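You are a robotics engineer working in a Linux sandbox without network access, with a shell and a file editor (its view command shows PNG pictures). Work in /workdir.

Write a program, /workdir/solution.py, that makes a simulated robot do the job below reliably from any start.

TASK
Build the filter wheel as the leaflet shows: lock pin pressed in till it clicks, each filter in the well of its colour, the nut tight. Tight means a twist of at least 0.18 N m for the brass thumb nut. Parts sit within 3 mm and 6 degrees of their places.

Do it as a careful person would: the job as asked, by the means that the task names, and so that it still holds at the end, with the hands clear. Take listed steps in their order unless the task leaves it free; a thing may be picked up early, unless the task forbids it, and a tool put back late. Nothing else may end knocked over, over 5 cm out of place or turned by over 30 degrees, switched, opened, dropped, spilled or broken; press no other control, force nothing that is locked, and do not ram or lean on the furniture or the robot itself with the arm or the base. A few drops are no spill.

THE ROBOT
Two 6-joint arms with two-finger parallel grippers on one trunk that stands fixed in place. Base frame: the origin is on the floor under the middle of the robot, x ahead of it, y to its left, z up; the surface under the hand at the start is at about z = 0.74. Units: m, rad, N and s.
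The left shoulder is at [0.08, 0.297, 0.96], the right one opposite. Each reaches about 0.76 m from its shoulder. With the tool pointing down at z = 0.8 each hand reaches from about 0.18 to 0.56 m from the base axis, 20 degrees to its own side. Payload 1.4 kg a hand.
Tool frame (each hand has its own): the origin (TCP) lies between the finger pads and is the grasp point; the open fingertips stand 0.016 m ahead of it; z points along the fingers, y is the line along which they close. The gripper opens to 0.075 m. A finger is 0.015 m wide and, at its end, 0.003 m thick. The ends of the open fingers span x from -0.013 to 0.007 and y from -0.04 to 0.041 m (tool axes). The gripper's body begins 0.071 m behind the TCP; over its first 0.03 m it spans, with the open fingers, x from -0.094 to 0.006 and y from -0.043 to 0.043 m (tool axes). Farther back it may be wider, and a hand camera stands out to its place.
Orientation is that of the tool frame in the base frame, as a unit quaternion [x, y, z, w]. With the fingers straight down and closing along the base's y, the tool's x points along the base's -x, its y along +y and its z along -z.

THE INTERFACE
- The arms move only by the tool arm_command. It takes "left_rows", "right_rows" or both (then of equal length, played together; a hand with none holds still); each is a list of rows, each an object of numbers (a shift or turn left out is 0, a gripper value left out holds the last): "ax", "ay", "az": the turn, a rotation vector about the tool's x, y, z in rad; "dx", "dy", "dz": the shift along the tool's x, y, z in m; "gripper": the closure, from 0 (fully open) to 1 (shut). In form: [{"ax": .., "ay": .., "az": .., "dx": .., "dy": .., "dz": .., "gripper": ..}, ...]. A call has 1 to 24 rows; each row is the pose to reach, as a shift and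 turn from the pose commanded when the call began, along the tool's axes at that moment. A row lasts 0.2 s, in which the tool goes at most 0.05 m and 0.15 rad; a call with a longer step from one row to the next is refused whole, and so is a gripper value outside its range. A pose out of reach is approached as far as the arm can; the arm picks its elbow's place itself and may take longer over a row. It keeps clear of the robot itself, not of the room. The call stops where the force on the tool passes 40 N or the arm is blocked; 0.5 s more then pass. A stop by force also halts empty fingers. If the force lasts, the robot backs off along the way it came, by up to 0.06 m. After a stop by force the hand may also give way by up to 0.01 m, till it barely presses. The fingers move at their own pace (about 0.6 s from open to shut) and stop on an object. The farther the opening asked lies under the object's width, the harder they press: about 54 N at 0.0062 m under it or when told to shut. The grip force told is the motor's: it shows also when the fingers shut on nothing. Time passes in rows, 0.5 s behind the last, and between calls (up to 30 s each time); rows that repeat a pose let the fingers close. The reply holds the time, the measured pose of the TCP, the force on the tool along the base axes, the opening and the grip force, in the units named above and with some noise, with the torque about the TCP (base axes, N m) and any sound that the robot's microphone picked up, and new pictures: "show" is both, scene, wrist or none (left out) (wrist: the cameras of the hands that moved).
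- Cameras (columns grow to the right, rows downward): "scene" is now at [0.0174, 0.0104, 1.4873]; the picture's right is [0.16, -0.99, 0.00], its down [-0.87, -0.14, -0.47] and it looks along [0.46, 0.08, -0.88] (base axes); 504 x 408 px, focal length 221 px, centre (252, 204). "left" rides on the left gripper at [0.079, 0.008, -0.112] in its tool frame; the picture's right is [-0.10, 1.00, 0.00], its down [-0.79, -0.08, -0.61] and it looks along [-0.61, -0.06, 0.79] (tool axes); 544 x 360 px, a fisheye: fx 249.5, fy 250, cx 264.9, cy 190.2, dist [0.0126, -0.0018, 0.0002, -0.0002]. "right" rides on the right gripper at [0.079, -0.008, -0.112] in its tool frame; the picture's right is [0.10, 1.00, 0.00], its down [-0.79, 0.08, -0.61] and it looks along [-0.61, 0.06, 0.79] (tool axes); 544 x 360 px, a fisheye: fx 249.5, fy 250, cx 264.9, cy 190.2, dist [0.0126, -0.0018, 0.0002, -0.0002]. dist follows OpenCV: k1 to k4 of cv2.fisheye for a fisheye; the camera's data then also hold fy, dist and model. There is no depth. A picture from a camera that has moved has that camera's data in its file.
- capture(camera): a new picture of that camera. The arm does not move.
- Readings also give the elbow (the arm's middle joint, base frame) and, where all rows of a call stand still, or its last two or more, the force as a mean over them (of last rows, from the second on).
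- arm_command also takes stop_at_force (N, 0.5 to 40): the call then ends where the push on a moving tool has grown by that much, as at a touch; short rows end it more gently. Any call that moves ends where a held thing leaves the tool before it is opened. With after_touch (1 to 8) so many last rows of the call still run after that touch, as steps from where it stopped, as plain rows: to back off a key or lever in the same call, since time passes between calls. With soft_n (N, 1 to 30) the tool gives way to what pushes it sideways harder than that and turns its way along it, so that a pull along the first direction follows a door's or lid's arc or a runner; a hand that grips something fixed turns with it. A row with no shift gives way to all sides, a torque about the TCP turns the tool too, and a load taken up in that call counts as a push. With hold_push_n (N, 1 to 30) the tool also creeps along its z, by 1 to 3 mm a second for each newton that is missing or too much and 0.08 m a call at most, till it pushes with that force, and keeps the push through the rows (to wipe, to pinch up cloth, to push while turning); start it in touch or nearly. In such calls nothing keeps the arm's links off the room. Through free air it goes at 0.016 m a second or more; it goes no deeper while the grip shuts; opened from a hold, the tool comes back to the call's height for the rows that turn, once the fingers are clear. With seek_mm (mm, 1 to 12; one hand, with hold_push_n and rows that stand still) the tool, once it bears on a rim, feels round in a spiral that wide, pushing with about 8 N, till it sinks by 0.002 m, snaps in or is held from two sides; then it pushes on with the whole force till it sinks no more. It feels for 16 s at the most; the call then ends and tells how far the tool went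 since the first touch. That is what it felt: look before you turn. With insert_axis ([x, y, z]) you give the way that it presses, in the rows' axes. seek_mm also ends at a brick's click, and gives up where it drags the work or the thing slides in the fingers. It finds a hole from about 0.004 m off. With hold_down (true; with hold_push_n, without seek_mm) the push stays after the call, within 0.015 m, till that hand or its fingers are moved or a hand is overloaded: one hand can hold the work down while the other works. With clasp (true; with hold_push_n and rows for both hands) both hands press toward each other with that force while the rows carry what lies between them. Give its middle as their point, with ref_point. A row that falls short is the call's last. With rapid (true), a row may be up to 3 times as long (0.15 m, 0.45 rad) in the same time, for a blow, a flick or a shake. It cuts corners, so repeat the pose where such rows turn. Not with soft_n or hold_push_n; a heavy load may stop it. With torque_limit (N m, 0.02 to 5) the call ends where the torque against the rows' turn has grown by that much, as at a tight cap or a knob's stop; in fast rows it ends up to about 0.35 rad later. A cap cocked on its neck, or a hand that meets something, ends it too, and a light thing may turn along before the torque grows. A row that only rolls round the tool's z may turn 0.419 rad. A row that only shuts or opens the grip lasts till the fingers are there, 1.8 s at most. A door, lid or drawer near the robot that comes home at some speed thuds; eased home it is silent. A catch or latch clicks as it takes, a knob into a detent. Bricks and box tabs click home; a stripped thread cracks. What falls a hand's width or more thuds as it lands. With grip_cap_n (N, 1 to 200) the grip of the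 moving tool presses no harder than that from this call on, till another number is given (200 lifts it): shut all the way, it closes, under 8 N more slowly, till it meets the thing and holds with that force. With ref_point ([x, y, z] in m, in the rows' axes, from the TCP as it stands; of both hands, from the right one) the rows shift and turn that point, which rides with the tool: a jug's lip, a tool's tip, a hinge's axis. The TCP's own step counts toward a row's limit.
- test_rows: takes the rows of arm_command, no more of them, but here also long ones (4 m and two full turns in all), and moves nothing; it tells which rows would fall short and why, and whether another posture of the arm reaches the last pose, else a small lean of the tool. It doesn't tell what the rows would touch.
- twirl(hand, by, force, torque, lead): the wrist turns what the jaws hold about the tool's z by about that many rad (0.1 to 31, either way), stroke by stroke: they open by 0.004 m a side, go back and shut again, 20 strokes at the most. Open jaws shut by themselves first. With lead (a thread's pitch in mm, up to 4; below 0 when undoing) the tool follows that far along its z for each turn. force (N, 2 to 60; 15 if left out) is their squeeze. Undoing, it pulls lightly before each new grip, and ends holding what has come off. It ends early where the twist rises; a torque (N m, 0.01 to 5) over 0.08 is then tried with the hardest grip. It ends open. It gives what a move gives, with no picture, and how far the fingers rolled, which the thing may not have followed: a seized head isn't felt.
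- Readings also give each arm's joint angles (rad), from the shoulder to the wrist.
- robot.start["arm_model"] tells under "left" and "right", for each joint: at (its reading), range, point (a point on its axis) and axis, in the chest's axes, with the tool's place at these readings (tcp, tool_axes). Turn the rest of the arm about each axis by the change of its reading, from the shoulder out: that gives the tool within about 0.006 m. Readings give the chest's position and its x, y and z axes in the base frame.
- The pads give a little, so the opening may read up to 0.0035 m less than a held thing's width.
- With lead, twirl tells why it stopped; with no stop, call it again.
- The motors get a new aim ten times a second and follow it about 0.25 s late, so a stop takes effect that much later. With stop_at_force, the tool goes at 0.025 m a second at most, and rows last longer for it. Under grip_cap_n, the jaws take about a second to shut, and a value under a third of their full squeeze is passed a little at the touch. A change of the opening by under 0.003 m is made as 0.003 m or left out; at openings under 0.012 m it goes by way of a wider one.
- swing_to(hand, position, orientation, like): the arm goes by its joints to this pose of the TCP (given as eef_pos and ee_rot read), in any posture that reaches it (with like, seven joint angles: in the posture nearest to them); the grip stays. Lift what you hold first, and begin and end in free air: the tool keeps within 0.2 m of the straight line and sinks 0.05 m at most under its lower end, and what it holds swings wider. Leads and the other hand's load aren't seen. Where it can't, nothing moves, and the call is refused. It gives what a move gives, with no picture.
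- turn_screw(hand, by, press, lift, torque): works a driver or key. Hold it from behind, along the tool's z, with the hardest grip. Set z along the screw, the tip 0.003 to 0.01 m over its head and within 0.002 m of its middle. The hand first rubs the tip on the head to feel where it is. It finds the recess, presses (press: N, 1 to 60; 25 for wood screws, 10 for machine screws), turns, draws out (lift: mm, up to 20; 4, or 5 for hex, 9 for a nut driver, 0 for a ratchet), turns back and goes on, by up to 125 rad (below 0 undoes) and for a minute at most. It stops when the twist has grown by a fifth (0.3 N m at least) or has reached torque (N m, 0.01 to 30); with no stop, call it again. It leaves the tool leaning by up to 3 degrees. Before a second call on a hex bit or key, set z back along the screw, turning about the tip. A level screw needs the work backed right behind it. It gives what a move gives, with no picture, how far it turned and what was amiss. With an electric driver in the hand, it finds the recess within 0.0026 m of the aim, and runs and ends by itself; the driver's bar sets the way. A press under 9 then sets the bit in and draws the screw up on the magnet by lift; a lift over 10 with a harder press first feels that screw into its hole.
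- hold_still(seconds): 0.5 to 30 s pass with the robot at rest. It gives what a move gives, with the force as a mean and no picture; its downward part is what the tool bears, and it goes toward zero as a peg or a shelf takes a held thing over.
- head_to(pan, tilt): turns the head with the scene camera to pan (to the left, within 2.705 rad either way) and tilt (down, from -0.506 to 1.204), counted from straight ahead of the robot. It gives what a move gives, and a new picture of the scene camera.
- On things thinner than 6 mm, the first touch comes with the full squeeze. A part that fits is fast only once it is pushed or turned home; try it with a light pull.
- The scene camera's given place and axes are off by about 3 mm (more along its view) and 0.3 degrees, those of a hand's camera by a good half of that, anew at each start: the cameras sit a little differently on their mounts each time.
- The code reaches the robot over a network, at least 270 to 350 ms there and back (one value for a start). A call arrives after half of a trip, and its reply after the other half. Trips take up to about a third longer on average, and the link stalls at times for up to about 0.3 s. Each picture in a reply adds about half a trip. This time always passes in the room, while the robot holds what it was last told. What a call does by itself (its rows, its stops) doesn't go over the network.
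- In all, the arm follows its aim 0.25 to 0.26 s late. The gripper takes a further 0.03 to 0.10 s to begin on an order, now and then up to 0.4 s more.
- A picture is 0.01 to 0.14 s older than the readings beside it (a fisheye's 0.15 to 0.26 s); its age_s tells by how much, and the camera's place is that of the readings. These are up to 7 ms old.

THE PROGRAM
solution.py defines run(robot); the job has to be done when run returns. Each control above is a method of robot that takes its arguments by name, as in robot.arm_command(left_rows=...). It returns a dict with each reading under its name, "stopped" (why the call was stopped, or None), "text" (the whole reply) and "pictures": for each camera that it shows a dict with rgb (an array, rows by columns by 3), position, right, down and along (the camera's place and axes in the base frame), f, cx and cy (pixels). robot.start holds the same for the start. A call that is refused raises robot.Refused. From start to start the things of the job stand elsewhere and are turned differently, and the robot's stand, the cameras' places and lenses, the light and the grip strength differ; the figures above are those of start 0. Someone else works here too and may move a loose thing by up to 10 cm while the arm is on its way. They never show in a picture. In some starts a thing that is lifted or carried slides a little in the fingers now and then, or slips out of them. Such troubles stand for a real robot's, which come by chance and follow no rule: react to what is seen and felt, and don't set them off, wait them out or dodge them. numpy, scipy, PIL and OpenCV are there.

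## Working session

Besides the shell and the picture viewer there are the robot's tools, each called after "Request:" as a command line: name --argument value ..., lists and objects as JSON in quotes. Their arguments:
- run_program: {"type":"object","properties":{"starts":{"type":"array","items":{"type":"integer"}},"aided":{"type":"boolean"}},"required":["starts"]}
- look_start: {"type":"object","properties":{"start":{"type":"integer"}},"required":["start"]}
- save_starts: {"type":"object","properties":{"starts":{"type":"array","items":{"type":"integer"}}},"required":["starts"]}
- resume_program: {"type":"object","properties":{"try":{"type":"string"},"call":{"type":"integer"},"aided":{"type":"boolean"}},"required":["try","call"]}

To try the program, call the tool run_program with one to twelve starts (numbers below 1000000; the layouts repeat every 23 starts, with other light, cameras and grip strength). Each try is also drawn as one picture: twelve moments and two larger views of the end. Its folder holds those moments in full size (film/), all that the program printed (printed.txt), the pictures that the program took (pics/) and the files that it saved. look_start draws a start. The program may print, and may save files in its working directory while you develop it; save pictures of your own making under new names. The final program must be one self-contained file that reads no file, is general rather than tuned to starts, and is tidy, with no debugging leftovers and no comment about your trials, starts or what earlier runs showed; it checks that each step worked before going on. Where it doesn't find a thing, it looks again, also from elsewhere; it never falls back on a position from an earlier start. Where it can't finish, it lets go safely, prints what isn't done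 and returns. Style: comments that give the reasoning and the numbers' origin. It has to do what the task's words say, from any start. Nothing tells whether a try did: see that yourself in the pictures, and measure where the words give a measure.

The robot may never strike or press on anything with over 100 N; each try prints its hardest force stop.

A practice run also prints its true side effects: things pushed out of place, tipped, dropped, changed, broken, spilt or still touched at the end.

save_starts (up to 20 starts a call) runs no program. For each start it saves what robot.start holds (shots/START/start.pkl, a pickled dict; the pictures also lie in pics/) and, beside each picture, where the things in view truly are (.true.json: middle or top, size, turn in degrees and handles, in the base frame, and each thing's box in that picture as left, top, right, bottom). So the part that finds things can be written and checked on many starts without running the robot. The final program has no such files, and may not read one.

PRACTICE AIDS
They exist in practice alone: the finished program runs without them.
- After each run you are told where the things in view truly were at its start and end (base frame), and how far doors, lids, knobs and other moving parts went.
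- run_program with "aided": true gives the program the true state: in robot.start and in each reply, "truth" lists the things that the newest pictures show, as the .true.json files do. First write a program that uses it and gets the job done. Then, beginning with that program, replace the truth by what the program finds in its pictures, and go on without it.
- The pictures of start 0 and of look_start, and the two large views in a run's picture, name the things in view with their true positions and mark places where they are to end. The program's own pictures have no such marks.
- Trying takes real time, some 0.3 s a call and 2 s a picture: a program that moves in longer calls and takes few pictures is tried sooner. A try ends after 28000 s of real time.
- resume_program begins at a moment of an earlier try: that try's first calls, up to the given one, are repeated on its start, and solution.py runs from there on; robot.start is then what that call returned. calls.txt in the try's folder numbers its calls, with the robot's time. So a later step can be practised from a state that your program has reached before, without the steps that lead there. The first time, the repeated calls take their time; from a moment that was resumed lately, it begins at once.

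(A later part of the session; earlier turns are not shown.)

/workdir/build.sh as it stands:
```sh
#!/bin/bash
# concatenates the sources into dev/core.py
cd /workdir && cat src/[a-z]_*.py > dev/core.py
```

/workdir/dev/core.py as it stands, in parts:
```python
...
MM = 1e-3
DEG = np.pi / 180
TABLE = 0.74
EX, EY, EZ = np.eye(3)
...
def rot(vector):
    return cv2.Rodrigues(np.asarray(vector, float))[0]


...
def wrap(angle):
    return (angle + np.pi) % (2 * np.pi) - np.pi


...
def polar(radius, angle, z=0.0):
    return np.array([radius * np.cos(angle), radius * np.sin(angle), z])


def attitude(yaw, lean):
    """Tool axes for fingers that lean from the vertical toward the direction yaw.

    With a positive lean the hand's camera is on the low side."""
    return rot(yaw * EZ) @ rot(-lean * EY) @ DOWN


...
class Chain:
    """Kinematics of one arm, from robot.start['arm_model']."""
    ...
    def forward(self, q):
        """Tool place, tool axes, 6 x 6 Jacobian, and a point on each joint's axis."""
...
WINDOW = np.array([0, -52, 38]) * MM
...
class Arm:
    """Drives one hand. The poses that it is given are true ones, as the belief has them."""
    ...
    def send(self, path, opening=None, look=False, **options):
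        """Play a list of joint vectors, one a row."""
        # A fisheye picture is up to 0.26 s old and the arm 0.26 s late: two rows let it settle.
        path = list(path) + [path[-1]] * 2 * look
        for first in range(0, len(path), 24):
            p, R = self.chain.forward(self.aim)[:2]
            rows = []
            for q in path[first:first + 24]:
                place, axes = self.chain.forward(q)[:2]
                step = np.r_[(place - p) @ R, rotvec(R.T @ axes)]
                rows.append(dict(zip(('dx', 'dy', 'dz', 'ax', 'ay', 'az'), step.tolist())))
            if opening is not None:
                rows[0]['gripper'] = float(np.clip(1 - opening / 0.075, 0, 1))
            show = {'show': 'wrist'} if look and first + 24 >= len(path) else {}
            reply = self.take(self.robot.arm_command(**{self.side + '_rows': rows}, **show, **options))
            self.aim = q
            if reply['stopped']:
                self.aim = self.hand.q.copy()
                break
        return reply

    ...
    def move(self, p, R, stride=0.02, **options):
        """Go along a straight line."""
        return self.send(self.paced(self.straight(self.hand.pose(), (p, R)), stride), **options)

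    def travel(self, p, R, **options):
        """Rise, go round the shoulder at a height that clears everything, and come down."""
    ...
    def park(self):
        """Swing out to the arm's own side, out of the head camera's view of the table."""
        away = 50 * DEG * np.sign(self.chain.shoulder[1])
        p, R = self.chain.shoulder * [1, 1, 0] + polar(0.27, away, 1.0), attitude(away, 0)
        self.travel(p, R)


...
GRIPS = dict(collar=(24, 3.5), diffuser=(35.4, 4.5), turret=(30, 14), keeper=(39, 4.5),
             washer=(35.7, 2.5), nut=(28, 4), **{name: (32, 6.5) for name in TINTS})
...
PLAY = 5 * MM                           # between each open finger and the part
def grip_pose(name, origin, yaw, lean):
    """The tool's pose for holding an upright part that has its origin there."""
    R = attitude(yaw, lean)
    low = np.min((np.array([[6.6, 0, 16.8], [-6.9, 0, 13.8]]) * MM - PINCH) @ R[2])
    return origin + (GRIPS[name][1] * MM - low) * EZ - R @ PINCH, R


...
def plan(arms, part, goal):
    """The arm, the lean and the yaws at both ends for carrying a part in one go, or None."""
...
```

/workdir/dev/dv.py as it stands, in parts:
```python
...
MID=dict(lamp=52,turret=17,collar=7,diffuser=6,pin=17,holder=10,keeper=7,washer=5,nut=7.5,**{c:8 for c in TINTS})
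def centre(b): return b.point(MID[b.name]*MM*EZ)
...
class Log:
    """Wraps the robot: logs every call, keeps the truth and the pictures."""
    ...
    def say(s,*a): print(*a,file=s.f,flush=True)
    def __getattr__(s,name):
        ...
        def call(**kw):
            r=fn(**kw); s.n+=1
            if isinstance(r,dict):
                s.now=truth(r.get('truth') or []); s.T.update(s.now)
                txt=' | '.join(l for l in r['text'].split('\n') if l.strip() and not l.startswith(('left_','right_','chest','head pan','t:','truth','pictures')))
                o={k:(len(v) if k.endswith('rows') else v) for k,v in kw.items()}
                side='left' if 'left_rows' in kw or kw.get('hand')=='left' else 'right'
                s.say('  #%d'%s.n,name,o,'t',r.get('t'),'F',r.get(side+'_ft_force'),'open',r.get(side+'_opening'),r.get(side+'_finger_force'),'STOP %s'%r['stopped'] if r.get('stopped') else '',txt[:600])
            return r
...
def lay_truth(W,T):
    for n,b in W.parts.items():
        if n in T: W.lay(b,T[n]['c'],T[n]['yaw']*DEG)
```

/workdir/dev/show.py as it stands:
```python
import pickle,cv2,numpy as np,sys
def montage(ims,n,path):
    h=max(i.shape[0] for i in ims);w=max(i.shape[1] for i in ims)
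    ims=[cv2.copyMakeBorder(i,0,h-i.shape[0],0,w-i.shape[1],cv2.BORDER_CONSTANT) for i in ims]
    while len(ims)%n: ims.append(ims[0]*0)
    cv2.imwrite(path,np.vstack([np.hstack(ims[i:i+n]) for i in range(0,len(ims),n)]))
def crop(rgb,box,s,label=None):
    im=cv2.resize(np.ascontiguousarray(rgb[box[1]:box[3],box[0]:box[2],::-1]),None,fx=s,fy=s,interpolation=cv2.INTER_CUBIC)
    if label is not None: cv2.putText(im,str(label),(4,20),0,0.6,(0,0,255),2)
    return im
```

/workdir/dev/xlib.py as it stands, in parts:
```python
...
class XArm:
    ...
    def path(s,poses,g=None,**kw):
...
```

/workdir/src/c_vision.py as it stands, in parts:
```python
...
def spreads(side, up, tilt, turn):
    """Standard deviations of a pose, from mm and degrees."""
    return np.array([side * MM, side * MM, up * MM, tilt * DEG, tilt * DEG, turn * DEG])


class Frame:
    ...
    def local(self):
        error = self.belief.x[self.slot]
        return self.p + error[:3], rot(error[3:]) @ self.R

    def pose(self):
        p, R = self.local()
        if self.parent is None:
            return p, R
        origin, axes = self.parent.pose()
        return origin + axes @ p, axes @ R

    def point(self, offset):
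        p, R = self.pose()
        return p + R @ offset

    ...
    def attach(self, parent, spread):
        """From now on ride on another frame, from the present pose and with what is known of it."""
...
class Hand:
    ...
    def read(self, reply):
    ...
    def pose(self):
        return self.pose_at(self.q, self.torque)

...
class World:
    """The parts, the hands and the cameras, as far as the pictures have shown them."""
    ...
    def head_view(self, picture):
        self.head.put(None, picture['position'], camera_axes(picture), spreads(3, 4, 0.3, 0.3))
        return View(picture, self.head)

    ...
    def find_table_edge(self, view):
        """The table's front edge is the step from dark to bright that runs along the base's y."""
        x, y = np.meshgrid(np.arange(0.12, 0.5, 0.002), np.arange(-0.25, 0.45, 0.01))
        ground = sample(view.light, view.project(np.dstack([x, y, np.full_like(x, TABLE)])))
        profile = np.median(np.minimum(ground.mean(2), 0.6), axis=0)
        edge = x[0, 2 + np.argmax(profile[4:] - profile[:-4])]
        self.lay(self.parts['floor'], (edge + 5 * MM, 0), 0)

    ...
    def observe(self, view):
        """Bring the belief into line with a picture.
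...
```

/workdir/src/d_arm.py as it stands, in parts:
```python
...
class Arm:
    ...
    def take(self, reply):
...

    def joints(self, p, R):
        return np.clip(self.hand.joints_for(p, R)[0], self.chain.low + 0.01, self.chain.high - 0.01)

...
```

View /workdir/tmp/a.png

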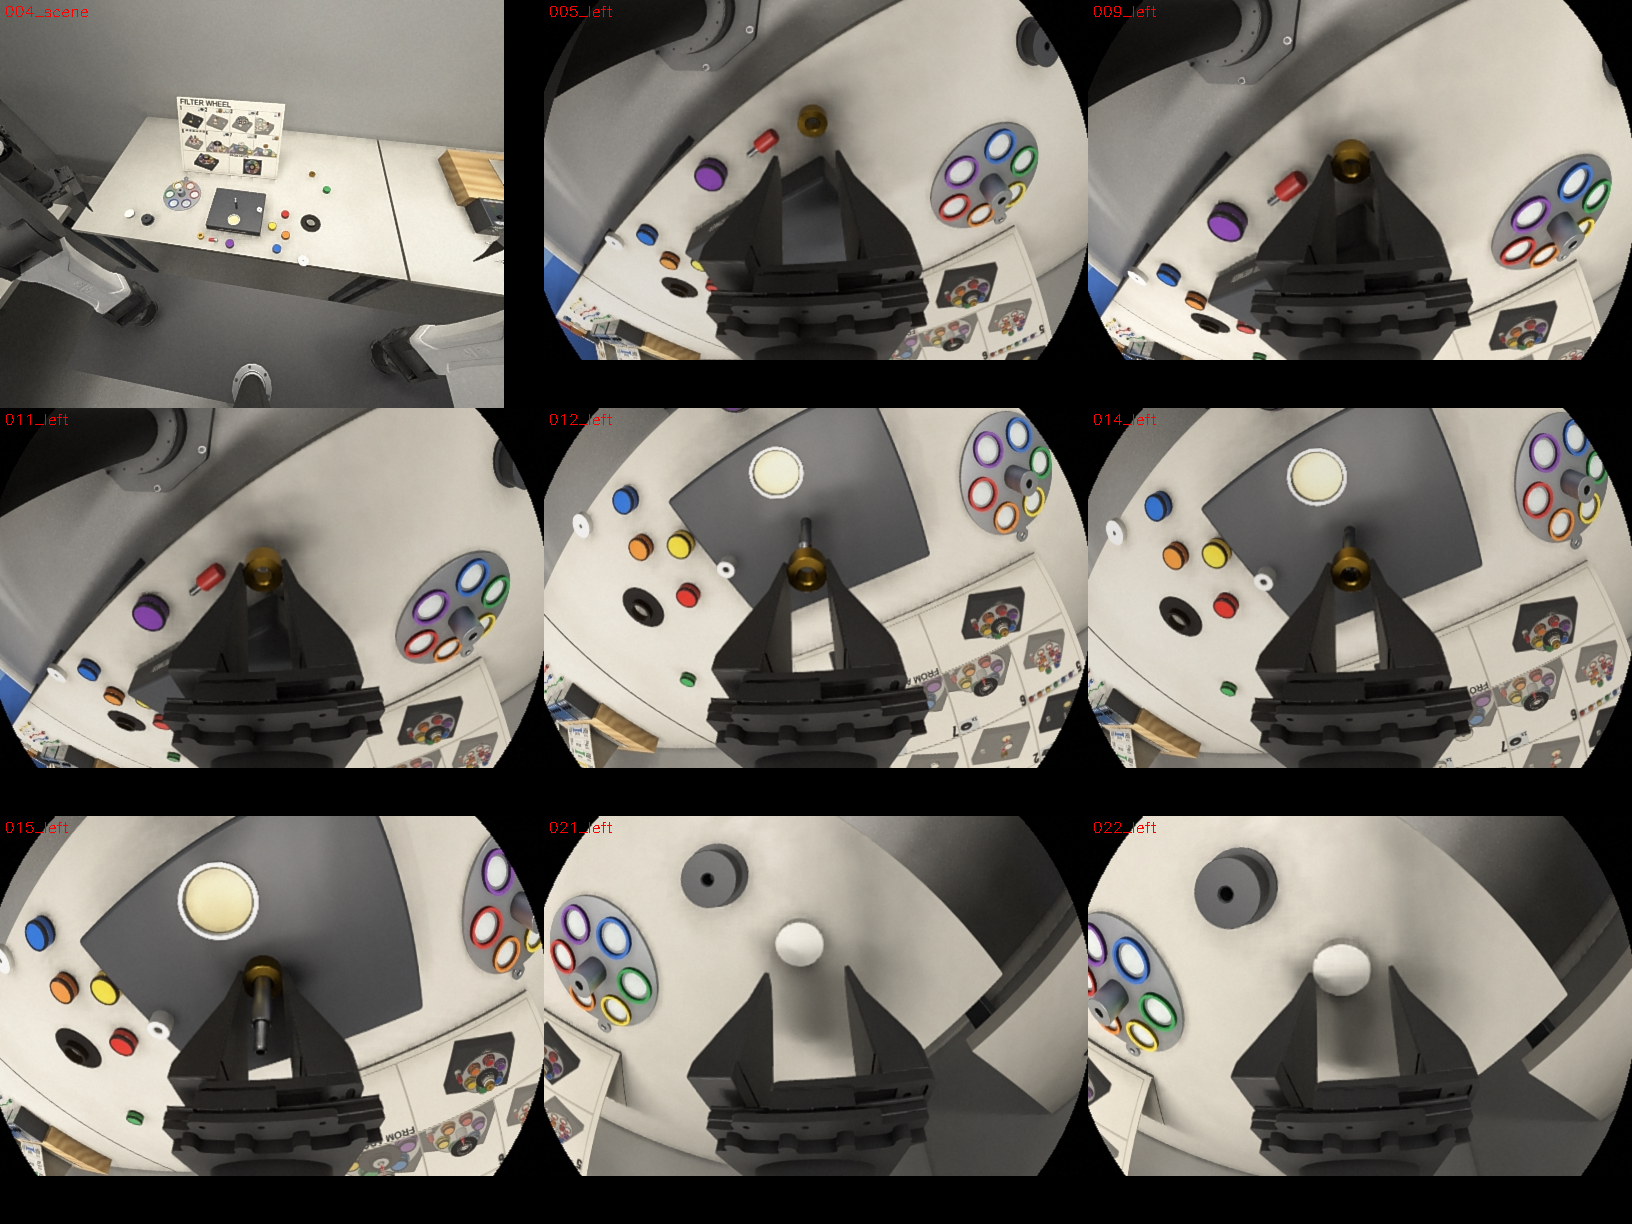

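```bash
cd /workdir && cat >> dev/dv.py <<'EOF'
class X:
    """Experiment harness."""
    def __init__(s,robot):
        s.robot=Log(robot); s.say=s.robot.say; s.W=World(robot.start); s.arms=[Arm(s.robot,s.W,k) for k in('left','right')]; s.P=s.W.parts; s.lamp=s.P['lamp']
    def begin(s):
        for a in s.arms: a.park()
        v=s.W.head_view(s.robot.head_to(pan=.15,tilt=1.0)['pictures']['scene']); s.W.find_table_edge(v); lay_truth(s.W,s.robot.T); s.W.observe(v)
    def err(s,n): return ((centre(s.P[n])-s.robot.T[n]['c'])*1e3).round(1)
    def rel(s,n,seat=np.zeros(3)):
        T=s.robot.T; return (rot(-T['lamp']['yaw']*DEG*EZ)@(T[n]['c']-T['lamp']['c']*[1,1,0]-TABLE*EZ-MID[n]*MM*EZ)*1e3-seat*1e3).round(1),T[n]['tilt'],round(wrap((T[n]['yaw']-T['lamp']['yaw'])*DEG)/DEG),'' if n in s.robot.now else 'old'
    def pick(s,name,seat,how=None):
        part=s.P[name]; w=GRIPS[name][0]*MM; say=s.say
        arm,lean,y0,y1=how or plan(s.arms,part,s.lamp.point(seat)); say('PICK',name,arm.side,lean/DEG,y0/DEG,y1/DEG)
        if getattr(s,'arm',arm) is not arm: s.arm.park()
        s.arm,s.lean,s.y1,s.part,s.seat,s.w=arm,lean,y1,part,seat,w
        def at(up):
            p,R=grip_pose(name,part.pose()[0],y0,lean); return p+up*EZ,R
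        arm.travel(*at(.06),opening=w+2*PLAY,look=True); say('seen',{k:round(float(v),2) for k,v in arm.seen.items()},s.err(name))
        arm.move(*at(.025),look=True); say(s.err(name),(arm.hand.pose()[0]-at(.025)[0])*1e3)
        arm.move(*at(-.001),stride=.01); say(s.err(name),(arm.hand.pose()[0]-at(0)[0])*1e3)
        arm.send([arm.aim]*4,opening=0,look=True); say('closed',s.err(name),(arm.hand.pose()[0]-at(0)[0])*1e3)
        part.attach(arm.hand,spreads(.5,.5,.5,.5)); part.loose=spreads(2,2,3,3)
        arm.move(*at(.03),look=True); say('lifted',arm.seen.get(name),s.err(name),s.robot.T[name]['tilt'],part.pose()[1][:2,2]/DEG,'in hand',part.local()[0]*1e3)
    def to(s,up,side=np.zeros(3)):
        p,R=s.part.local(); R1=attitude(s.y1,s.lean); R1=rot(np.cross(R1@R[:,2],EZ))@R1
        return s.lamp.point(s.seat+side)+up*EZ-R1@p,R1
    def off(s): return ((s.part.pose()[0]-s.lamp.point(s.seat))@s.lamp.pose()[1]*1e3).round(1)
    def tell(s,tag): s.say(tag,'bel',s.off(),'true',*s.rel(s.part.name,s.seat),'agr %.2f'%s.arm.seen.get(s.part.name,-1))
    def seek(s,mm=4,n=10,look=True):
        a=s.arm; r=a.send([a.aim]*1,look=look,seek_mm=mm,hold_push_n=n,insert_axis=(-EZ@a.hand.pose()[1]).tolist()); a.aim=a.hand.q.copy(); return r
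    def release(s,parent=None,play=.008):
        a=s.arm; s.part.attach(parent or s.lamp,spreads(.5,.5,.5,.5)); a.send([a.aim]*3,opening=s.w+play,look=True); s.tell('opened')
        p,R=a.hand.pose(); a.move(p+.06*EZ,R,look=True); s.tell('left')
EOF
sed -i "s/if l.strip() and not l.startswith((/if l.strip() and 'joints allow' not in l and not l.startswith((/" dev/dv.py
cat > solution.py <<'EOF'
import sys; sys.path.insert(0,'/workdir/dev')
from dv import *
def run(robot):
    x=X(robot); x.begin(); say=x.say
    for name,seat,rim in(('collar',np.array([0,0,.038]),.048),('diffuser',WINDOW,.003)):
        x.pick(name,seat); a=x.arm
        a.travel(*x.to(.075 if name=='collar' else .02),look=True); x.tell('hover')
        for k,(r,mode) in enumerate([(2,0),(3,0),(1,0),(2,0),(2,1),(3,1),(2,1),(0,0)]):
            side=polar(r*MM,k*2.4)
            a.move(*x.to(rim+.012,side),stride=.01); a.move(*x.to(rim+.002,side),stride=.005,look=True); x.tell('== %s %s low'%(side[:2]*1e3,mode))
            if mode: x.seek()
            else: a.move(*x.to(rim-.012,side),stride=.004,look=True)
            x.tell('   down')
        a.move(*x.to(-.004),stride=.01); x.release()
EOF
```

```text
(no output)
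```

Request:
run_program --starts '[0]' --aided true

```text
start 0: the program ran to its end; ended at 279 s after 69 calls; force stops 0; side effects: turret base is still touched; picture: runs/011_start0/film.png
truly, at the start (base frame, m): filter viewer lamp middle [0.46, 0.138, 0.792], turned -90.0 degrees; opal diffuser middle [0.389, 0.555, 0.746], turned -51.0 degrees; brass collar middle [0.34, 0.252, 0.747], turned -180.0 degrees; filter turret middle [0.523, 0.385, 0.757], turned 8.0 degrees; red filter cell middle [0.479, -0.048, 0.748], turned 124.0 degrees; orange filter cell middle [0.39, -0.056, 0.748], turned -25.0 degrees; yellow filter cell middle [0.419, -0.004, 0.748], turned 89.0 degrees; green filter cell middle [0.626, -0.212, 0.748], turned -44.0 degrees; blue filter cell middle [0.333, -0.029, 0.748], turned 163.0 degrees; purple filter cell middle [0.326, 0.14, 0.748], turned 173.0 degrees; keeper ring middle [0.46, -0.148, 0.747], turned 44.0 degrees; thick washer middle [0.304, -0.123, 0.745], turned -109.0 degrees; brass thumb nut middle [0.703, -0.15, 0.747], turned 90.0 degrees; lock pin middle [0.332, 0.202, 0.747], turned -86.0 degrees; pin holder middle [0.375, 0.475, 0.75], turned -90.0 degrees
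truly, at the end (base frame, m): filter viewer lamp middle [0.46, 0.139, 0.792], turned -90.0 degrees; opal diffuser middle [0.378, 0.546, 0.746], turned -63.0 degrees; brass collar middle [0.46, 0.141, 0.785], turned -161.0 degrees; filter turret middle [0.523, 0.385, 0.757], turned 8.0 degrees; red filter cell middle [0.479, -0.048, 0.748], turned 124.0 degrees; orange filter cell middle [0.39, -0.056, 0.748], turned -25.0 degrees; yellow filter cell middle [0.419, -0.004, 0.748], turned 89.0 degrees; green filter cell middle [0.626, -0.212, 0.748], turned -44.0 degrees; blue filter cell middle [0.333, -0.029, 0.748], turned 163.0 degrees; purple filter cell middle [0.326, 0.14, 0.748], turned 173.0 degrees; keeper ring middle [0.46, -0.148, 0.747], turned 44.0 degrees; thick washer middle [0.304, -0.123, 0.745], turned -109.0 degrees; brass thumb nut middle [0.703, -0.15, 0.747], turned 90.0 degrees; lock pin middle [0.332, 0.202, 0.747], turned -86.0 degrees; leaflet middle [0.742, 0.215, 0.873], turned -88.0 degrees; pin holder middle [0.375, 0.475, 0.75], turned -90.0 degrees
```

```bash
cd /workdir && sed -e "s/arm_command //; s/'left_rows'/L/; s/'right_rows'/R/; s/, 'show': 'wrist'//; s/'insert_axis': \[[^]]*\]//" runs/011_start0/log.txt | cut -c1-220 | head -95
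```

```text
  #1 {L: 9} t 2.5 F [-1.7, -1.5, -2.1] open 0.0751 0.0  
  #2 {R: 9} t 5.2 F [-1.2, 1.3, -1.2] open 0.0751 0.0  
  #3 head_to {'pan': 0.15, 'tilt': 1.0} t 6.6 F [-0.3, 0.5, -0.5] open 0.0751 0.2  
PICK collar left 0.0 -29.663645913709757 -22.01157472317443
  #4 {L: 18} t 12.0 F [0.1, 0.0, 0.8] open 0.0345 0.0  
seen {'turret': 0.75, 'collar': 0.65, 'pin': 0.83, 'purple': 0.94, 'blue': 0.97, 'orange': 0.92, 'washer': 0.77} [-0.7 -0.1 -0.2]
  #5 {L: 4} t 14.0 F [-0.1, 0.4, 0.9] open 0.0345 0.0  
[-0.5  0.1 -0.1] [0.14 1.07 1.33]
  #6 {L: 3} t 15.9 F [-0.9, -0.1, 0.2] open 0.0345 0.0  
[-0.5  0.1 -0.1] [0.79 0.47 1.84]
  #7 {L: 6} t 18.2 F [-0.6, 0.8, 1.5] open 0.0229 53.9  
closed [-0.5 -0.8 -0.2] [0.68 0.79 1.67]
  #8 {L: 4} t 20.2 F [0.3, 0.1, -2.2] open 0.0229 54.8  
lifted 0.29662108 [-1.2 -0.7 -0.2] 1 [ 0.27 -0.06] in hand [ 0.25 -1.02 21.92]
  #9 {L: 11} t 23.7 F [-1.0, 0.9, -0.6] open 0.0229 54.2  
hover bel [ 0.2 -1.3 75.2] true [-0. -1. 75.] 1 -82  agr 0.29
  #10 {L: 2} t 25.4 F [0.0, 0.8, 0.8] open 0.0229 53.9  
  #11 {L: 5} t 27.2 F [-0.1, 0.1, -0.7] open 0.0229 54.0  
== [2. 0.] 0 low bel [ 0.8  0.  51.9] true [ 0.  0. 52.] 1 -82  agr 0.29
  #12 {L: 6} t 29.7 F [1.2, -0.2, -0.2] open 0.0229 54.1  
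   down bel [ 0.8 -0.4 38.5] true [ 0.  0. 39.] 1 -82  agr 0.30
  #13 {L: 3} t 31.5 F [-0.2, -0.6, -1.1] open 0.0229 54.0  
  #14 {L: 5} t 33.4 F [0.7, -0.7, 0.4] open 0.0229 53.8  
== [-2.21  2.03] 0 low bel [ 0.6  1.2 50.5] true [ 0.  2. 51.] 1 -83  agr 0.32
  #15 {L: 6} t 35.8 F [-0.4, -0.3, 0.3] open 0.0229 54.0  
   down bel [ 0.7 -0.3 39.1] true [ 0.  0. 39.] 0 -82  agr 0.31
  #16 {L: 3} t 37.6 F [1.0, -1.4, -1.2] open 0.0229 53.6  
  #17 {L: 5} t 39.5 F [1.0, 0.3, -0.2] open 0.0229 54.2  
== [ 0.09 -1.  ] 0 low bel [ 0.1 -2.1 48.7] true [-1. -1. 49.] 0 -82  agr 0.27
  #18 {L: 6} t 42.0 F [-0.5, -0.8, 0.1] open 0.0229 54.3  
   down bel [ 0.6 -0.3 38.7] true [ 0.  0. 39.] 0 -82  agr 0.27
  #19 {L: 3} t 43.8 F [-1.6, 0.1, -1.1] open 0.0229 54.1  
  #20 {L: 5} t 45.7 F [0.1, 0.0, -0.1] open 0.0229 54.1  
== [1.22 1.59] 0 low bel [ 1.8  2.  52.5] true [ 1.  3. 53.] 0 -82  agr 0.33
  #21 {L: 6} t 48.2 F [2.3, -1.6, 5.8] open 0.0229 54.2  
   down bel [ 1.8  1.9 48.2] true [ 1.  2. 49.] 0 -82  agr 0.31
  #22 {L: 3} t 50.0 F [-0.1, -0.3, -1.0] open 0.0229 53.4  
  #23 {L: 5} t 51.9 F [2.5, -1.2, 0.2] open 0.0229 54.2  
== [-1.97 -0.35] 1 low bel [ 0.4 -1.4 47.1] true [-0. -1. 47.] 0 -82  agr 0.28
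  #24 {L: 3, 'seek_mm': 4, 'hold_push_n': 10, } t 72.9 F [-2.6, -0.7, 7.5] open 0.0229 53.9  the left tool went since the first touch: [0.0002, 0.0001, 0.0001]
   down bel [ 0.7 -0.4 -0.2] true [0. 0. 0.] 1 -83  agr 0.38
  #25 {L: 7} t 75.6 F [-4.4, 1.7, -1.4] open 0.0229 54.0  
  #26 {L: 9} t 78.3 F [-1.0, 0.1, -1.3] open 0.0229 53.8  
== [ 2.53 -1.61] 1 low bel [ 0.5 -0.2 20.7] true [ 0.  0. 21.] 1 -82  agr 0.39
  #27 {L: 3, 'seek_mm': 4, 'hold_push_n': 10, } t 98.2 F [1.0, -3.2, 7.0] open 0.0229 53.8  the left tool went since the first touch: [0.0002, 0.0, -0.0001]
   down bel [ 0.6 -0.3 -0.7] true [0. 0. 0.] 0 -83  agr 0.42
  #28 {L: 7} t 100.8 F [-1.6, -1.0, -2.6] open 0.0229 53.8  
  #29 {L: 9} t 103.5 F [4.2, -2.5, -0.9] open 0.0229 54.1  
== [-0.52  1.93] 1 low bel [ 0.4 -0.4 21.8] true [ 0.  0. 22.] 0 -82  agr 0.45
  #30 {L: 3, 'seek_mm': 4, 'hold_push_n': 10, } t 123.4 F [-2.0, -1.0, 8.3] open 0.0229 54.1  the left tool went since the first touch: [0.0003, 0.0, 0.0]
   down bel [ 0.7 -0.3 -0.7] true [0. 0. 0.] 1 -82  agr 0.43
  #31 {L: 7} t 126.1 F [-2.0, -1.8, -1.8] open 0.0229 53.9  
  #32 {L: 9} t 128.8 F [-2.0, -1.7, -0.7] open 0.0229 54.0  
== [-0. -0.] 0 low bel [ 0.5 -0.2 21.1] true [ 0.  0. 22.] 1 -82  agr 0.42
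  #33 {L: 6} t 131.3 F [-1.6, -0.1, 0.7] open 0.0229 53.9  
   down bel [ 0.5 -0.2 15.2] true [ 0.  0. 16.] 1 -82  agr 0.43
  #34 {L: 5} t 133.6 F [1.4, -3.7, 12.0] open 0.0229 53.9  
  #35 {L: 5} t 135.6 F [0.4, -2.1, 8.3] open 0.0319 0.8  
opened bel [ 0.3  0.2 -1.3] true [0. 0. 0.] 0 -83  agr 0.43
  #36 {L: 5} t 137.9 F [1.1, -0.1, -0.5] open 0.0319 0.1  
left bel [ 0.3  0.8 -1.8] true [0. 0. 0.] 0 -71  agr 0.68
PICK diffuser left 0.0 37.60542520861964 -14.935655318713716
  #37 {L: 19} t 143.5 F [-0.4, -0.2, 0.5] open 0.0458 0.0  
seen {'turret': 0.69, 'diffuser': 0.76, 'holder': 0.89} [ 0.3 -1.  -1. ]
  #38 {L: 4} t 145.5 F [-0.7, -1.2, 1.1] open 0.0458 0.1  
[ 0.3 -0.8 -1. ] [ 13.01   9.82 -14.67]
  #39 {L: 3} t 147.3 F [-2.4, -1.8, 6.5] open 0.0458 0.0  
[ 0.3 -0.8 -1. ] [15.42  9.78 -3.75]
  #40 {L: 6} t 149.6 F [-0.3, 0.2, 5.2] open 0.0 40.2  
closed [-0.  -0.3 -1. ] [20.5  15.35 -3.6 ]
  #41 {L: 5} t 151.7 F [1.4, 0.4, -0.6] open 0.0 39.4  
lifted 0.6738495 [-1.4 -1.8 10.7] 0 [-0.22  0.32] in hand [28.01  0.96 16.42]
  #42 {L: 21} t 157.2 F [-4.2, 1.5, 23.2] open 0.0 40.4  
hover bel [-9.3 13.2 55.2] true [-406.  -30.  -38.] 0 27  agr -0.03
  #43 {L: 6} t 159.7 F [-6.1, 1.5, 26.2] open 0.0 40.0  
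  #44 {L: 15} t 163.6 F [-7.0, 2.8, 28.3] open 0.0 40.2  
== [2. 0.] 0 low bel [-8.9 13.7 53.4] true [-406.  -30.  -38.] 0 27  agr -0.03
  #45 {L: 23} t 169.5 F [-9.2, 2.6, 34.7] open 0.0 39.7  
   down bel [-9.4 13.7 54.3] true [-406.  -30.  -38.] 0 27  agr -0.05
  #46 {L: 9} t 172.6 F [-8.8, 2.0, 27.5] open 0.0 39.9  
  #47 {L: 16} t 176.7 F [-7.5, 1.6, 30.7] open 0.0 40.3  
== [-2.21  2.03] 0 low bel [-9.6 13.3 55.2] true [-406.  -30.  -38.] 0 27  agr -0.05
  #48 {L: 24} t 183.1 F [-0.5, -0.4, 0.5] open 0.0 40.0 STOP stopped in row 24 (left hand): the arm was blocked (hand on something outside); the commanded pose is now the measured one stops so far: 1 | stopped in row 24 
   down bel [-14.8   8.2  61.5] true [-406.  -30.  -38.] 0 27  agr 0.02
  #49 {L: 6} t 185.6 F [0.7, -1.1, 0.1] open 0.0 40.4  stops so far: 1
  #50 {L: 4} t 187.3 F [-1.9, 0.4, 4.2] open 0.0 40.1  stops so far: 1
== [ 0.09 -1.  ] 0 low bel [ 3.2 -1.1  3.5] true [-406.  -30.  -38.] 0 27  agr 0.56
  #51 {L: 5} t 189.6 F [-2.6, -0.4, 8.2] open 0.0 39.7  stops so far: 1
   down bel [ 3.3 -1.   3.3] true [-406.  -30.  -38.] 0 27  agr 0.60
  #52 {L: 3} t 191.6 F [-3.5, 1.7, 0.0] open 0.0 40.7  stops so far: 1
  #53 {L: 5} t 193.5 F [-0.7, -2.0, 2.1] open 0.0 40.0  stops so far: 1
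== [1.22 1.59] 0 low bel [8.7 9.7 4.3] true [-406.  -30.  -38.] 0 27  agr 0.40
  #54 {L: 6} t 195.9 F [-1.8, -0.7, 6.2] open 0.0 40.2  stops so far: 1
   down bel [12.5 10.3 -1.5] true [-406.  -30.  -38.] 0 27  agr 0.44
  #55 {L: 3} t 197.8 F [-0.2, -1.3, -1.4] open 0.0 40.3  stops so far: 1
```

```bash
cd /workdir && python - <<'EOF'
s=open('src/d_arm.py').read()
s=s.replace("""    def joints(self, p, R):""","""    def anchor(self):
        \"\"\"In free air: make the commanded pose known again, by naming it outright.\"\"\"
        self.aim = np.clip(self.hand.q, self.chain.low + 0.01, self.chain.high - 0.01)
        p, R = self.chain.forward(self.aim)[:2]
        self.take(self.robot.swing_to(hand=self.side, position=p.tolist(), like=np.insert(self.aim, 2, 0).tolist(),
                                      orientation=Rotation.from_matrix(R).as_quat().tolist()))

    def joints(self, p, R):""")
open('src/d_arm.py','w').write(s)
s=open('dev/dv.py').read()
s=s.replace("""s.say('  #%d'%s.n,name,o,""","""o.pop('show',0); o.pop('insert_axis',0); o.pop('position',0); o.pop('orientation',0); o.pop('like',0); o.pop('hand',0)
                s.say('  #%d'%s.n,name.replace('arm_command',''),*['%s=%s'%(k.replace('_rows',''),v) for k,v in o.items()],""")
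s=s.replace("""    def begin(s):""","""    def note(s,tag=''):
        a=s.arm; r=a.reply; s.robot.rec.append((tag,a.side,a.aim.copy(),a.hand.q.copy(),r.get(a.side+'_mean force') or r[a.side+'_ft_force'],r[a.side+'_ft_torque'])); pickle.dump(s.robot.rec,open('rec.pkl','wb'))
    def begin(s):""")
s=s.replace("""    def tell(s,tag): s.say(""","""    def tell(s,tag): s.note(tag); s.say(""")
open('dev/dv.py','w').write(s)
EOF
./build.sh
cat > solution.py <<'EOF'
import sys; sys.path.insert(0,'/workdir/dev')
from dv import *
def run(robot):
    x=X(robot); x.begin(); say=x.say
    name,seat,rim='diffuser',WINDOW,.003
    x.pick(name,seat); a=x.arm
    a.travel(*x.to(.02),look=True); x.tell('hover')
    for k,(r,mode) in enumerate([(0,0),(1,0),(2,0),(3,0),(2,0),(3,0),(1,0),(3,1),(3,1),(4,1),(2,1)]):
        side=polar(r*MM,k*2.4)
        a.move(*x.to(rim+.02,side),stride=.01); a.move(*x.to(rim+.002,side),stride=.005,look=True); x.tell('== %s %s low'%(side[:2]*1e3,mode))
        if mode:
            x.seek(); x.tell('   SEEK'); a.move(*x.to(.06),stride=.01,look=True); x.tell('   LIFT'); a.anchor()
        else:
            a.move(*x.to(rim-.012,side),stride=.004,look=True); x.tell('   down')
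    a.move(*x.to(rim+.02),stride=.01);  a.move(*x.to(-.01),stride=.005,look=True); x.tell('in')
    base=a.aim.copy()
    for d in([0,0,-30],[8,0,-30],[-8,0,-30],[0,8,-30],[0,-8,-30]):
        p,R=x.to(0,np.array(d)*MM); a.move(p,R,stride=.01); a.send([a.aim]*5); x.tell('press %s'%d)
    for d in np.vstack([np.eye(3),-np.eye(3)]):
        p,R=x.to(-.02); a.move(p,rot(d*.06)@R,stride=.01); a.send([a.aim]*5); x.tell('twist %s'%d)
EOF
```

```text
(no output)
```

Request:
run_program --starts '[0]' --aided true

```text
start 0: the program ran to its end; ended at 220 s after 74 calls; force stops 0; side effects: turret diffuser is still touched; picture: runs/012_start0/film.png
truly, at the start (base frame, m): filter viewer lamp middle [0.46, 0.138, 0.792], turned -90.0 degrees; opal diffuser middle [0.389, 0.555, 0.746], turned -51.0 degrees; brass collar middle [0.34, 0.252, 0.747], turned -180.0 degrees; filter turret middle [0.523, 0.385, 0.757], turned 8.0 degrees; red filter cell middle [0.479, -0.048, 0.748], turned 124.0 degrees; orange filter cell middle [0.39, -0.056, 0.748], turned -25.0 degrees; yellow filter cell middle [0.419, -0.004, 0.748], turned 89.0 degrees; green filter cell middle [0.626, -0.212, 0.748], turned -44.0 degrees; blue filter cell middle [0.333, -0.029, 0.748], turned 163.0 degrees; purple filter cell middle [0.326, 0.14, 0.748], turned 173.0 degrees; keeper ring middle [0.46, -0.148, 0.747], turned 44.0 degrees; thick washer middle [0.304, -0.123, 0.745], turned -109.0 degrees; brass thumb nut middle [0.703, -0.15, 0.747], turned 90.0 degrees; lock pin middle [0.332, 0.202, 0.747], turned -86.0 degrees; pin holder middle [0.375, 0.475, 0.75], turned -90.0 degrees
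truly, at the end (base frame, m): filter viewer lamp middle [0.46, 0.138, 0.792], turned -90.0 degrees; opal diffuser middle [0.411, 0.139, 0.787], turned -105.0 degrees; brass collar middle [0.34, 0.252, 0.747], turned -180.0 degrees; filter turret middle [0.523, 0.385, 0.757], turned 8.0 degrees; red filter cell middle [0.479, -0.048, 0.748], turned 124.0 degrees; orange filter cell middle [0.39, -0.056, 0.748], turned -25.0 degrees; yellow filter cell middle [0.419, -0.004, 0.748], turned 89.0 degrees; green filter cell middle [0.626, -0.212, 0.748], turned -44.0 degrees; blue filter cell middle [0.333, -0.029, 0.748], turned 163.0 degrees; purple filter cell middle [0.326, 0.14, 0.748], turned 173.0 degrees; keeper ring middle [0.46, -0.148, 0.747], turned 44.0 degrees; thick washer middle [0.304, -0.123, 0.745], turned -109.0 degrees; brass thumb nut middle [0.703, -0.15, 0.747], turned 90.0 degrees; lock pin middle [0.332, 0.202, 0.747], turned -86.0 degrees; leaflet middle [0.742, 0.215, 0.873], turned -88.0 degrees
```

```bash
cd /workdir && cut -c1-200 runs/012_start0/log.txt | grep -v '^  #.* (left|right)=[0-9]* t' -E
```

```text
  #3 head_to pan=0.15 tilt=1.0 t 6.6 F [-0.3, 0.5, -0.5] open 0.0751 0.2  
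PICK diffuser left 0.0 37.59884599524462 -14.9102740298662
seen {'turret': 0.67, 'diffuser': 0.72, 'holder': 0.9} [ 0.4 -1.4 -0.4]
[ 0.5 -1.2 -0.4] [-0.14  0.9   3.01]
[ 0.5 -1.2 -0.4] [0.41 1.36 3.65]
closed [ 0.5 -1.2 -0.2] [0.38 1.06 3.19]
lifted 0.45420843 [ 0.4 -1.7 -0.1] 1 [0.45 0.31] in hand [ 1.14 -0.45 24.34]
hover bel [ 0.4 -0.8 21.5] true [ 1. -0. 22.] 0 -14  agr 0.63
== [0. 0.] 0 low bel [ 0.5 -0.2  8.2] true [ 1. -0.  8.] 0 -14  agr 0.61
   down bel [ 0.3 -0.3 -0.2] true [ 1. -0.  0.] 0 -14  agr 0.63
== [-0.74  0.68] 0 low bel [0.1 1.  8.3] true [1. 2. 8.] 0 -14  agr 0.63
   down bel [-0.4  0.  -0.2] true [-0.  1.  0.] 0 -14  agr 0.63
== [ 0.17 -1.99] 0 low bel [-0.6 -0.8  7.1] true [-0. -0.  7.] 0 -14  agr 0.60
   down bel [-0.3 -1.  -0.3] true [-0. -0.  0.] 0 -14  agr 0.62
== [1.83 2.38] 0 low bel [1.5 3.3 6.9] true [2. 4. 7.] 0 -14  agr 0.70
   down bel [1.9 3.9 3.6] true [2. 5. 4.] 1 -14  agr 0.69
== [-1.97 -0.35] 0 low bel [0.1 0.5 7.2] true [1. 1. 7.] 1 -14  agr 0.62
   down bel [-0.5 -0.2 -0.2] true [-0. -0.  0.] 0 -14  agr 0.64
== [ 2.53 -1.61] 0 low bel [-0.   0.4  7. ] true [-0.  1.  7.] 0 -14  agr 0.61
   down bel [ 0.4 -0.3 -0.2] true [ 1. -0.  0.] 0 -14  agr 0.63
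== [-0.26  0.97] 0 low bel [1.  1.5 7.9] true [2. 2. 8.] 0 -14  agr 0.67
   down bel [ 0.2 -0.2 -0.4] true [ 1. -0.  0.] 0 -14  agr 0.63
== [-1.38 -2.66] 1 low bel [-1.1 -2.9  7.1] true [-1. -2.  7.] 0 -14  agr 0.66
  #33  left=3 seek_mm=4 hold_push_n=10 t 92.7 F [-2.3, 0.7, 10.3] open 0.0345 54.0  the left tool went since the first touch: [0.0007, -0.0001, 0.0]
   SEEK bel [ 0.2 -0.7 -0.3] true [-0. -0.  0.] 1 -13  agr 0.62
   LIFT bel [-3.  -2.5 34.2] true [-2. -2. 35.] 2 -14  agr 0.63
  #35 swing_to t 97.3 F [2.5, -1.2, -0.5] open 0.0345 53.7  
== [2.82 1.03] 1 low bel [1.5 2.3 9. ] true [2. 3. 9.] 1 -14  agr 0.68
  #38  left=3 seek_mm=4 hold_push_n=10 t 119.2 F [-1.5, 0.3, 9.8] open 0.0342 53.3  the left tool went since the first touch: [0.0001, -0.0001, -0.0011]
   SEEK bel [2.  1.7 2.6] true [2. 3. 3.] 4 -13  agr 0.64
   LIFT bel [ 0.7  9.5 33.7] true [ 1. 10. 34.] 9 -13  agr 0.65
  #40 swing_to t 123.6 F [0.6, -0.3, 0.4] open 0.0342 54.1  
== [-3.7   1.53] 1 low bel [-1.3  1.4  7.3] true [-1.  2.  8.] 7 -13  agr 0.63
  #43  left=3 seek_mm=4 hold_push_n=10 t 145.5 F [-2.5, -1.3, 9.5] open 0.0342 53.4  the left tool went since the first touch: [0.0001, -0.0001, -0.0022]
   SEEK bel [-0.5 -0.7  0.3] true [-0.  1.  1.] 3 -12  agr 0.60
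   LIFT bel [-3.9 21.8 32. ] true [-3. 22. 33.] 9 -13  agr 0.67
  #45 swing_to t 150.1 F [-1.0, -1.1, -0.1] open 0.0342 54.3  
== [ 0.85 -1.81] 1 low bel [-1.   1.7  8.5] true [-0.  3.  9.] 5 -13  agr 0.66
  #48  left=3 seek_mm=4 hold_push_n=10 t 172.3 F [-3.4, -0.8, 10.2] open 0.0342 53.8  the left tool went since the first touch: [-0.0006, 0.0003, -0.0026]
   SEEK bel [-0.7 -0.6  0.1] true [-0.  1.  1.] 3 -13  agr 0.59
   LIFT bel [-3.3 19.9 33.8] true [-3. 20. 34.] 8 -12  agr 0.66
  #50 swing_to t 177.0 F [-0.8, -0.2, -0.3] open 0.0342 53.9  
in bel [-1.5  3.9  3.2] true [-1.  5.  4.] 4 -12  agr 0.70
press [0, 0, -30] bel [-1.   3.5  2.5] true [-1.  5.  4.] 4 -13  agr 0.70
press [8, 0, -30] bel [-0.2  3.1  1.9] true [-1.  4.  4.] 5 -13  agr 0.70
press [-8, 0, -30] bel [-2.8  3.9  2.3] true [-1.  4.  4.] 5 -13  agr 0.70
press [0, 8, -30] bel [-1.9  4.2  2.3] true [-1.  4.  4.] 4 -13  agr 0.70
press [0, -8, -30] bel [0.9 1.7 0.7] true [-0.  3.  3.] 9 -12  agr 0.70
twist [1. 0. 0.] bel [-0.3  1.5  0.8] true [-0.  3.  2.] 8 -12  agr 0.70
twist [0. 1. 0.] bel [-1.   2.   1.6] true [-0.  3.  3.] 5 -12  agr 0.70
twist [0. 0. 1.] bel [0.5 2.4 1. ] true [1. 3. 2.] 9 -9  agr 0.70
twist [-1. -0. -0.] bel [1.5 1.8 1. ] true [1. 3. 3.] 9 -12  agr 0.70
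twist [-0. -1. -0.] bel [1.6 2.  0.8] true [1. 3. 3.] 9 -12  agr 0.70
twist [-0. -0. -1.] bel [0.9 2.2 1. ] true [1. 3. 3.] 6 -15  agr 0.70
```

```bash
cd /workdir && cat runs/009_start0/log.txt | cut -c1-150; cat > tmp/k.py <<'EOF'
import sys; sys.path.insert(0,'dev')
from dv import *
S=pickle.load(open('shots/0/start.pkl','rb')); c=Chain(S,'left')
rec=pickle.load(open('runs/012_start0/rec.pkl','rb')); A=[];B=[]
for tag,side,aim,q,F,T in rec:
    J=c.forward(q)[2]; tau=-J.T@np.r_[F,T]
    if 'SEEK' in tag or 'LIFT' in tag: continue
    A.append((aim-q)*1e3);B.append(tau)
    if tag[:2] in('pr','tw'): print(tag[:16].ljust(16),((aim-q)*1e3).round(0),tau)
A=np.array(A);B=np.array(B)
for j in range(6): k=np.polyfit(A[:,j],B[:,j],1); print(j,k*[1e3,1],np.std(B[:,j]-np.polyval(k,A[:,j])))
EOF
python tmp/k.py
```

```text
swing t 1.3 b [-2 -2 -3 -5  2  0] q [ 2  2  3  5 -2  0] dp [-2.52 -0.91 -1.9 ] [-2.9, 0.0, -1.0]
arrive1 t 4.0 b [ 3  5 -3  2  4  3] q [-3 -5  3 -2 -4 -3] dp [-0.92  0.59  0.9 ] [-1.4, -0.4, -0.6]
  wait t 5.3 b [ 3  5 -3  2  5  5] q [-3 -5  3 -2 -5 -5] dp [-0.82  0.49  1.  ] [-2.0, -0.4, -0.1]
  wait t 7.2 b [ 3  5 -3  2  5  5] q [-3 -5  3 -2 -5 -5] dp [-0.72  0.49  1.  ] [-1.9, -0.5, -0.7]
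  wait t 11.0 b [ 3  5 -3  2  5  5] q [-3 -5  3 -2 -5 -5] dp [-0.62  0.39  1.1 ] [-0.9, 0.3, -0.5]
  wait t 19.9 b [ 1  5 -2  2  5  5] q [-1 -5  2 -2 -5 -5] dp [-0.42  0.29  1.1 ] [-0.9, -0.6, -0.1]
arrive-1 t 23.8 b [ -2 -13   9  -7  -2  -3] q [ 2 13 -9  7  2  3] dp [-0.12 -0.31 -2.7 ] [1.2, 0.0, 1.2]
  wait t 25.2 b [ -2 -13   9  -7  -3  -3] q [ 2 13 -9  7  3  3] dp [-0.22 -0.31 -2.8 ] [1.2, -0.9, 0.3]
  wait t 27.0 b [ -2 -13   9  -7  -3  -3] q [ 2 13 -9  7  3  3] dp [-0.22 -0.31 -2.7 ] [1.0, 0.1, 0.2]
  wait t 30.8 b [ -2 -13   9  -7  -3  -3] q [ 2 13 -9  7  3  3] dp [-0.32 -0.21 -2.7 ] [0.3, -0.5, 1.1]
  wait t 39.7 b [ -2 -13   9  -7  -3  -3] q [ 2 13 -9  7  3  3] dp [-0.42 -0.01 -2.7 ] [1.2, -0.2, 1.1]
arrive t 42.8 b [5 3 2 0 2 2] q [-5 -3 -2  0 -2 -2] dp [0.48 2.19 1.8 ] [-0.9, -0.5, 0.8]
  on t 43.9 b [3 5 0 2 6 2] q [-1 -3 -2  0 -4  0] dp [0.68 1.19 2.11] [-1.1, -0.3, -0.8]
  on t 45.0 b [ 5  7 -2  4  8  2] q [-1 -3 -2  0 -4  2] dp [0.49 1.19 2.02] [-0.9, 0.1, -0.1]
  on t 46.0 b [ 4  7 -4  6  4  4] q [ 2 -1 -2  0  2  2] dp [0.39 0.78 1.63] [-1.3, 0.0, 0.0]
  on t 47.1 b [ 6  9 -6  8  6  6] q [ 2 -1 -2  0  2  2] dp [0.4  1.38 1.93] [-1.0, 0.1, 0.0]
  on t 48.1 b [ 4  8 -8  9  3  7] q [ 6  2 -2  1  7  3] dp [0.31 1.38 1.44] [-1.3, 0.2, 0.8]
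  on t 49.2 b [  5  10 -10  11   5   7] q [ 7  2 -2  1  7  5] dp [0.42 1.48 1.75] [-0.4, 0.4, -0.1]
  back t 50.3 b [ 4  6 -3  3  3  3] q [ 4  2 -5  5  5  5] dp [0.1  1.18 1.23] [0.6, -0.3, 0.8]
  back t 51.3 b [ 0  2  1 -1 -1  1] q [ 4  2 -5  5  5  3] dp [0.19 0.09 0.72] [-0.4, -0.6, 0.8]
  back t 52.4 b [-4 -2  5 -7 -5 -3] q [ 4  2 -5  7  5  3] dp [-0.02 -1.01  0.4 ] [-0.7, -0.2, -1.5]
  back t 53.5 b [-5 -6  6 -4 -4 -6] q [ 1  2 -2  0  0  2] dp [ 0.58 -1.51 -0.82] [1.5, 0.7, 0.1]
  back t 54.5 b [-5 -9  8 -6 -8 -8] q [-3  1  0 -2  0  0] dp [ 0.28 -1.21 -1.24] [1.7, 0.0, 0.4]
  back t 55.6 b [ -4  -7   5  -6  -5 -10] q [-8 -5  7 -6 -7 -2] dp [-0.72 -1.41 -1.87] [1.1, 0.2, -0.3]
  back t 56.7 b [ -3 -10   9 -10  -2  -4] q [-13  -6   7  -6 -14 -12] dp [-0.71 -0.8  -1.89] [1.0, -0.3, -0.8]
  back t 57.7 b [-1 -5  1 -2 -2 -4] q [-19 -15  19 -18 -18 -16] dp [-0.69 -0.5  -1.42] [1.0, 0.3, 0.3]
  back t 58.8 b [-4 -9  5 -6 -6 -7] q [-20 -15  19 -18 -18 -17] dp [-0.57 -1.   -2.15] [0.5, 0.0, 0.7]
dither 1.5 12 1 t 65.3 b [-1  1 -2  0  0 -2] q [ 1 -1  2  0  0  2] dp [-0.82 -0.41 -0.2 ] [0.3, -1.1, 0.2]
dither 1.5 12 1 t 72.0 b [-1  1  0 -3 -2 -2] q [ 1 -1  0  3  2  2] dp [-0.42 -0.21  0.6 ] [-0.8, 0.3, -0.1]
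  wait t 76.9 b [-1  1  0 -3 -2 -2] q [ 1 -1  0  3  2  2] dp [-0.32 -0.21  0.7 ] [-0.8, 0.4, 0.6]
dither 2 20 2 t 85.1 b [-1  1 -2 -1  2  0] q [ 1 -1  2  1 -2  0] dp [-0.62 -0.41  0.4 ] [0.2, -0.8, 0.8]
dither 2 20 2 t 93.4 b [-1 -2  0 -1  0  0] q [1 2 0 1 0 0] dp [-0.52 -0.11 -0.5 ] [-0.2, 0.5, 0.0]
  wait t 98.2 b [-1 -1  0 -1  0  0] q [1 1 0 1 0 0] dp [-0.62 -0.11 -0.5 ] [0.8, -0.2, -0.1]
dither 1.5 20 1 t 106.4 b [-1  3 -3 -1 -2 -2] q [ 1 -3  3  1  2  2] dp [-1.22  0.09  0.3 ] [-2.0, 0.0, 0.2]
dither 1.5 20 1 t 114.7 b [-2  1  2 -5 -2 -2] q [ 2 -1 -2  5  2  2] dp [-0.62 -0.41  1.3 ] [-0.7, -0.5, 0.3]
  wait t 119.6 b [-2  1  2 -5 -2 -2] q [ 2 -1 -2  5  2  2] dp [-0.52 -0.41  1.3 ] [0.5, 0.2, -1.0]
press [0, 0, -30 [  1.  60.  38. -89. -12.   0.] [ 0.12  4.82  2.05 -0.97 -0.2   0.02]
press [8, 0, -30 [ 10.  69.  18. -79. -27.   9.] [ 0.37  4.27  1.57 -1.11 -0.35  0.1 ]
press [-8, 0, -3 [-10.  60.  39. -80.  -8. -10.] [-0.4   5.86  3.37 -0.32 -0.01 -0.09]
press [0, 8, -30 [ -3.  68.  16. -90.  -8.   0.] [-0.15  4.6   1.65 -1.24 -0.09 -0.02]
press [0, -8, -3 [  4.  58.  39. -65.  -8.   6.] [ 0.11  5.72  3.63 -0.   -0.1   0.05]
twist [1. 0. 0.] [  2.  51.   2. -34.   7.   7.] [ 0.2   2.44  0.57 -0.97 -0.02  0.04]
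twist [0. 1. 0.] [ -0.  45.  16. -45. -14.  -5.] [-0.04  2.86  0.78 -0.95 -0.08 -0.04]
twist [0. 0. 1.] [  1.  38.  27. -57.  -2.   4.] [ 0.11  3.94  2.41 -0.11  0.03  0.06]
twist [-1. -0. - [ -1.  38.  27. -60.  -7.  -0.] [ 0.03  3.06  1.56 -0.38  0.05 -0.04]
twist [-0. -1. - [  3.  40.  23. -58.  12.   0.] [ 0.22  3.35  1.84 -0.32  0.01  0.02]
twist [-0. -0. - [  2.  48.  10. -39.   1. -10.] [-0.04  2.62  0.76 -0.79  0.1  -0.02]
0 [35.06  0.01] 0.08471262144981347
1 [79.83 -0.17] 0.6930122606741238
2 [73.45  0.14] 0.3771438071646356
3 [ 8.26 -0.07] 0.2982784961374131
4 [9.56 0.01] 0.06064587388416586
5 [5.97 0.01] 0.026051897329697645
```

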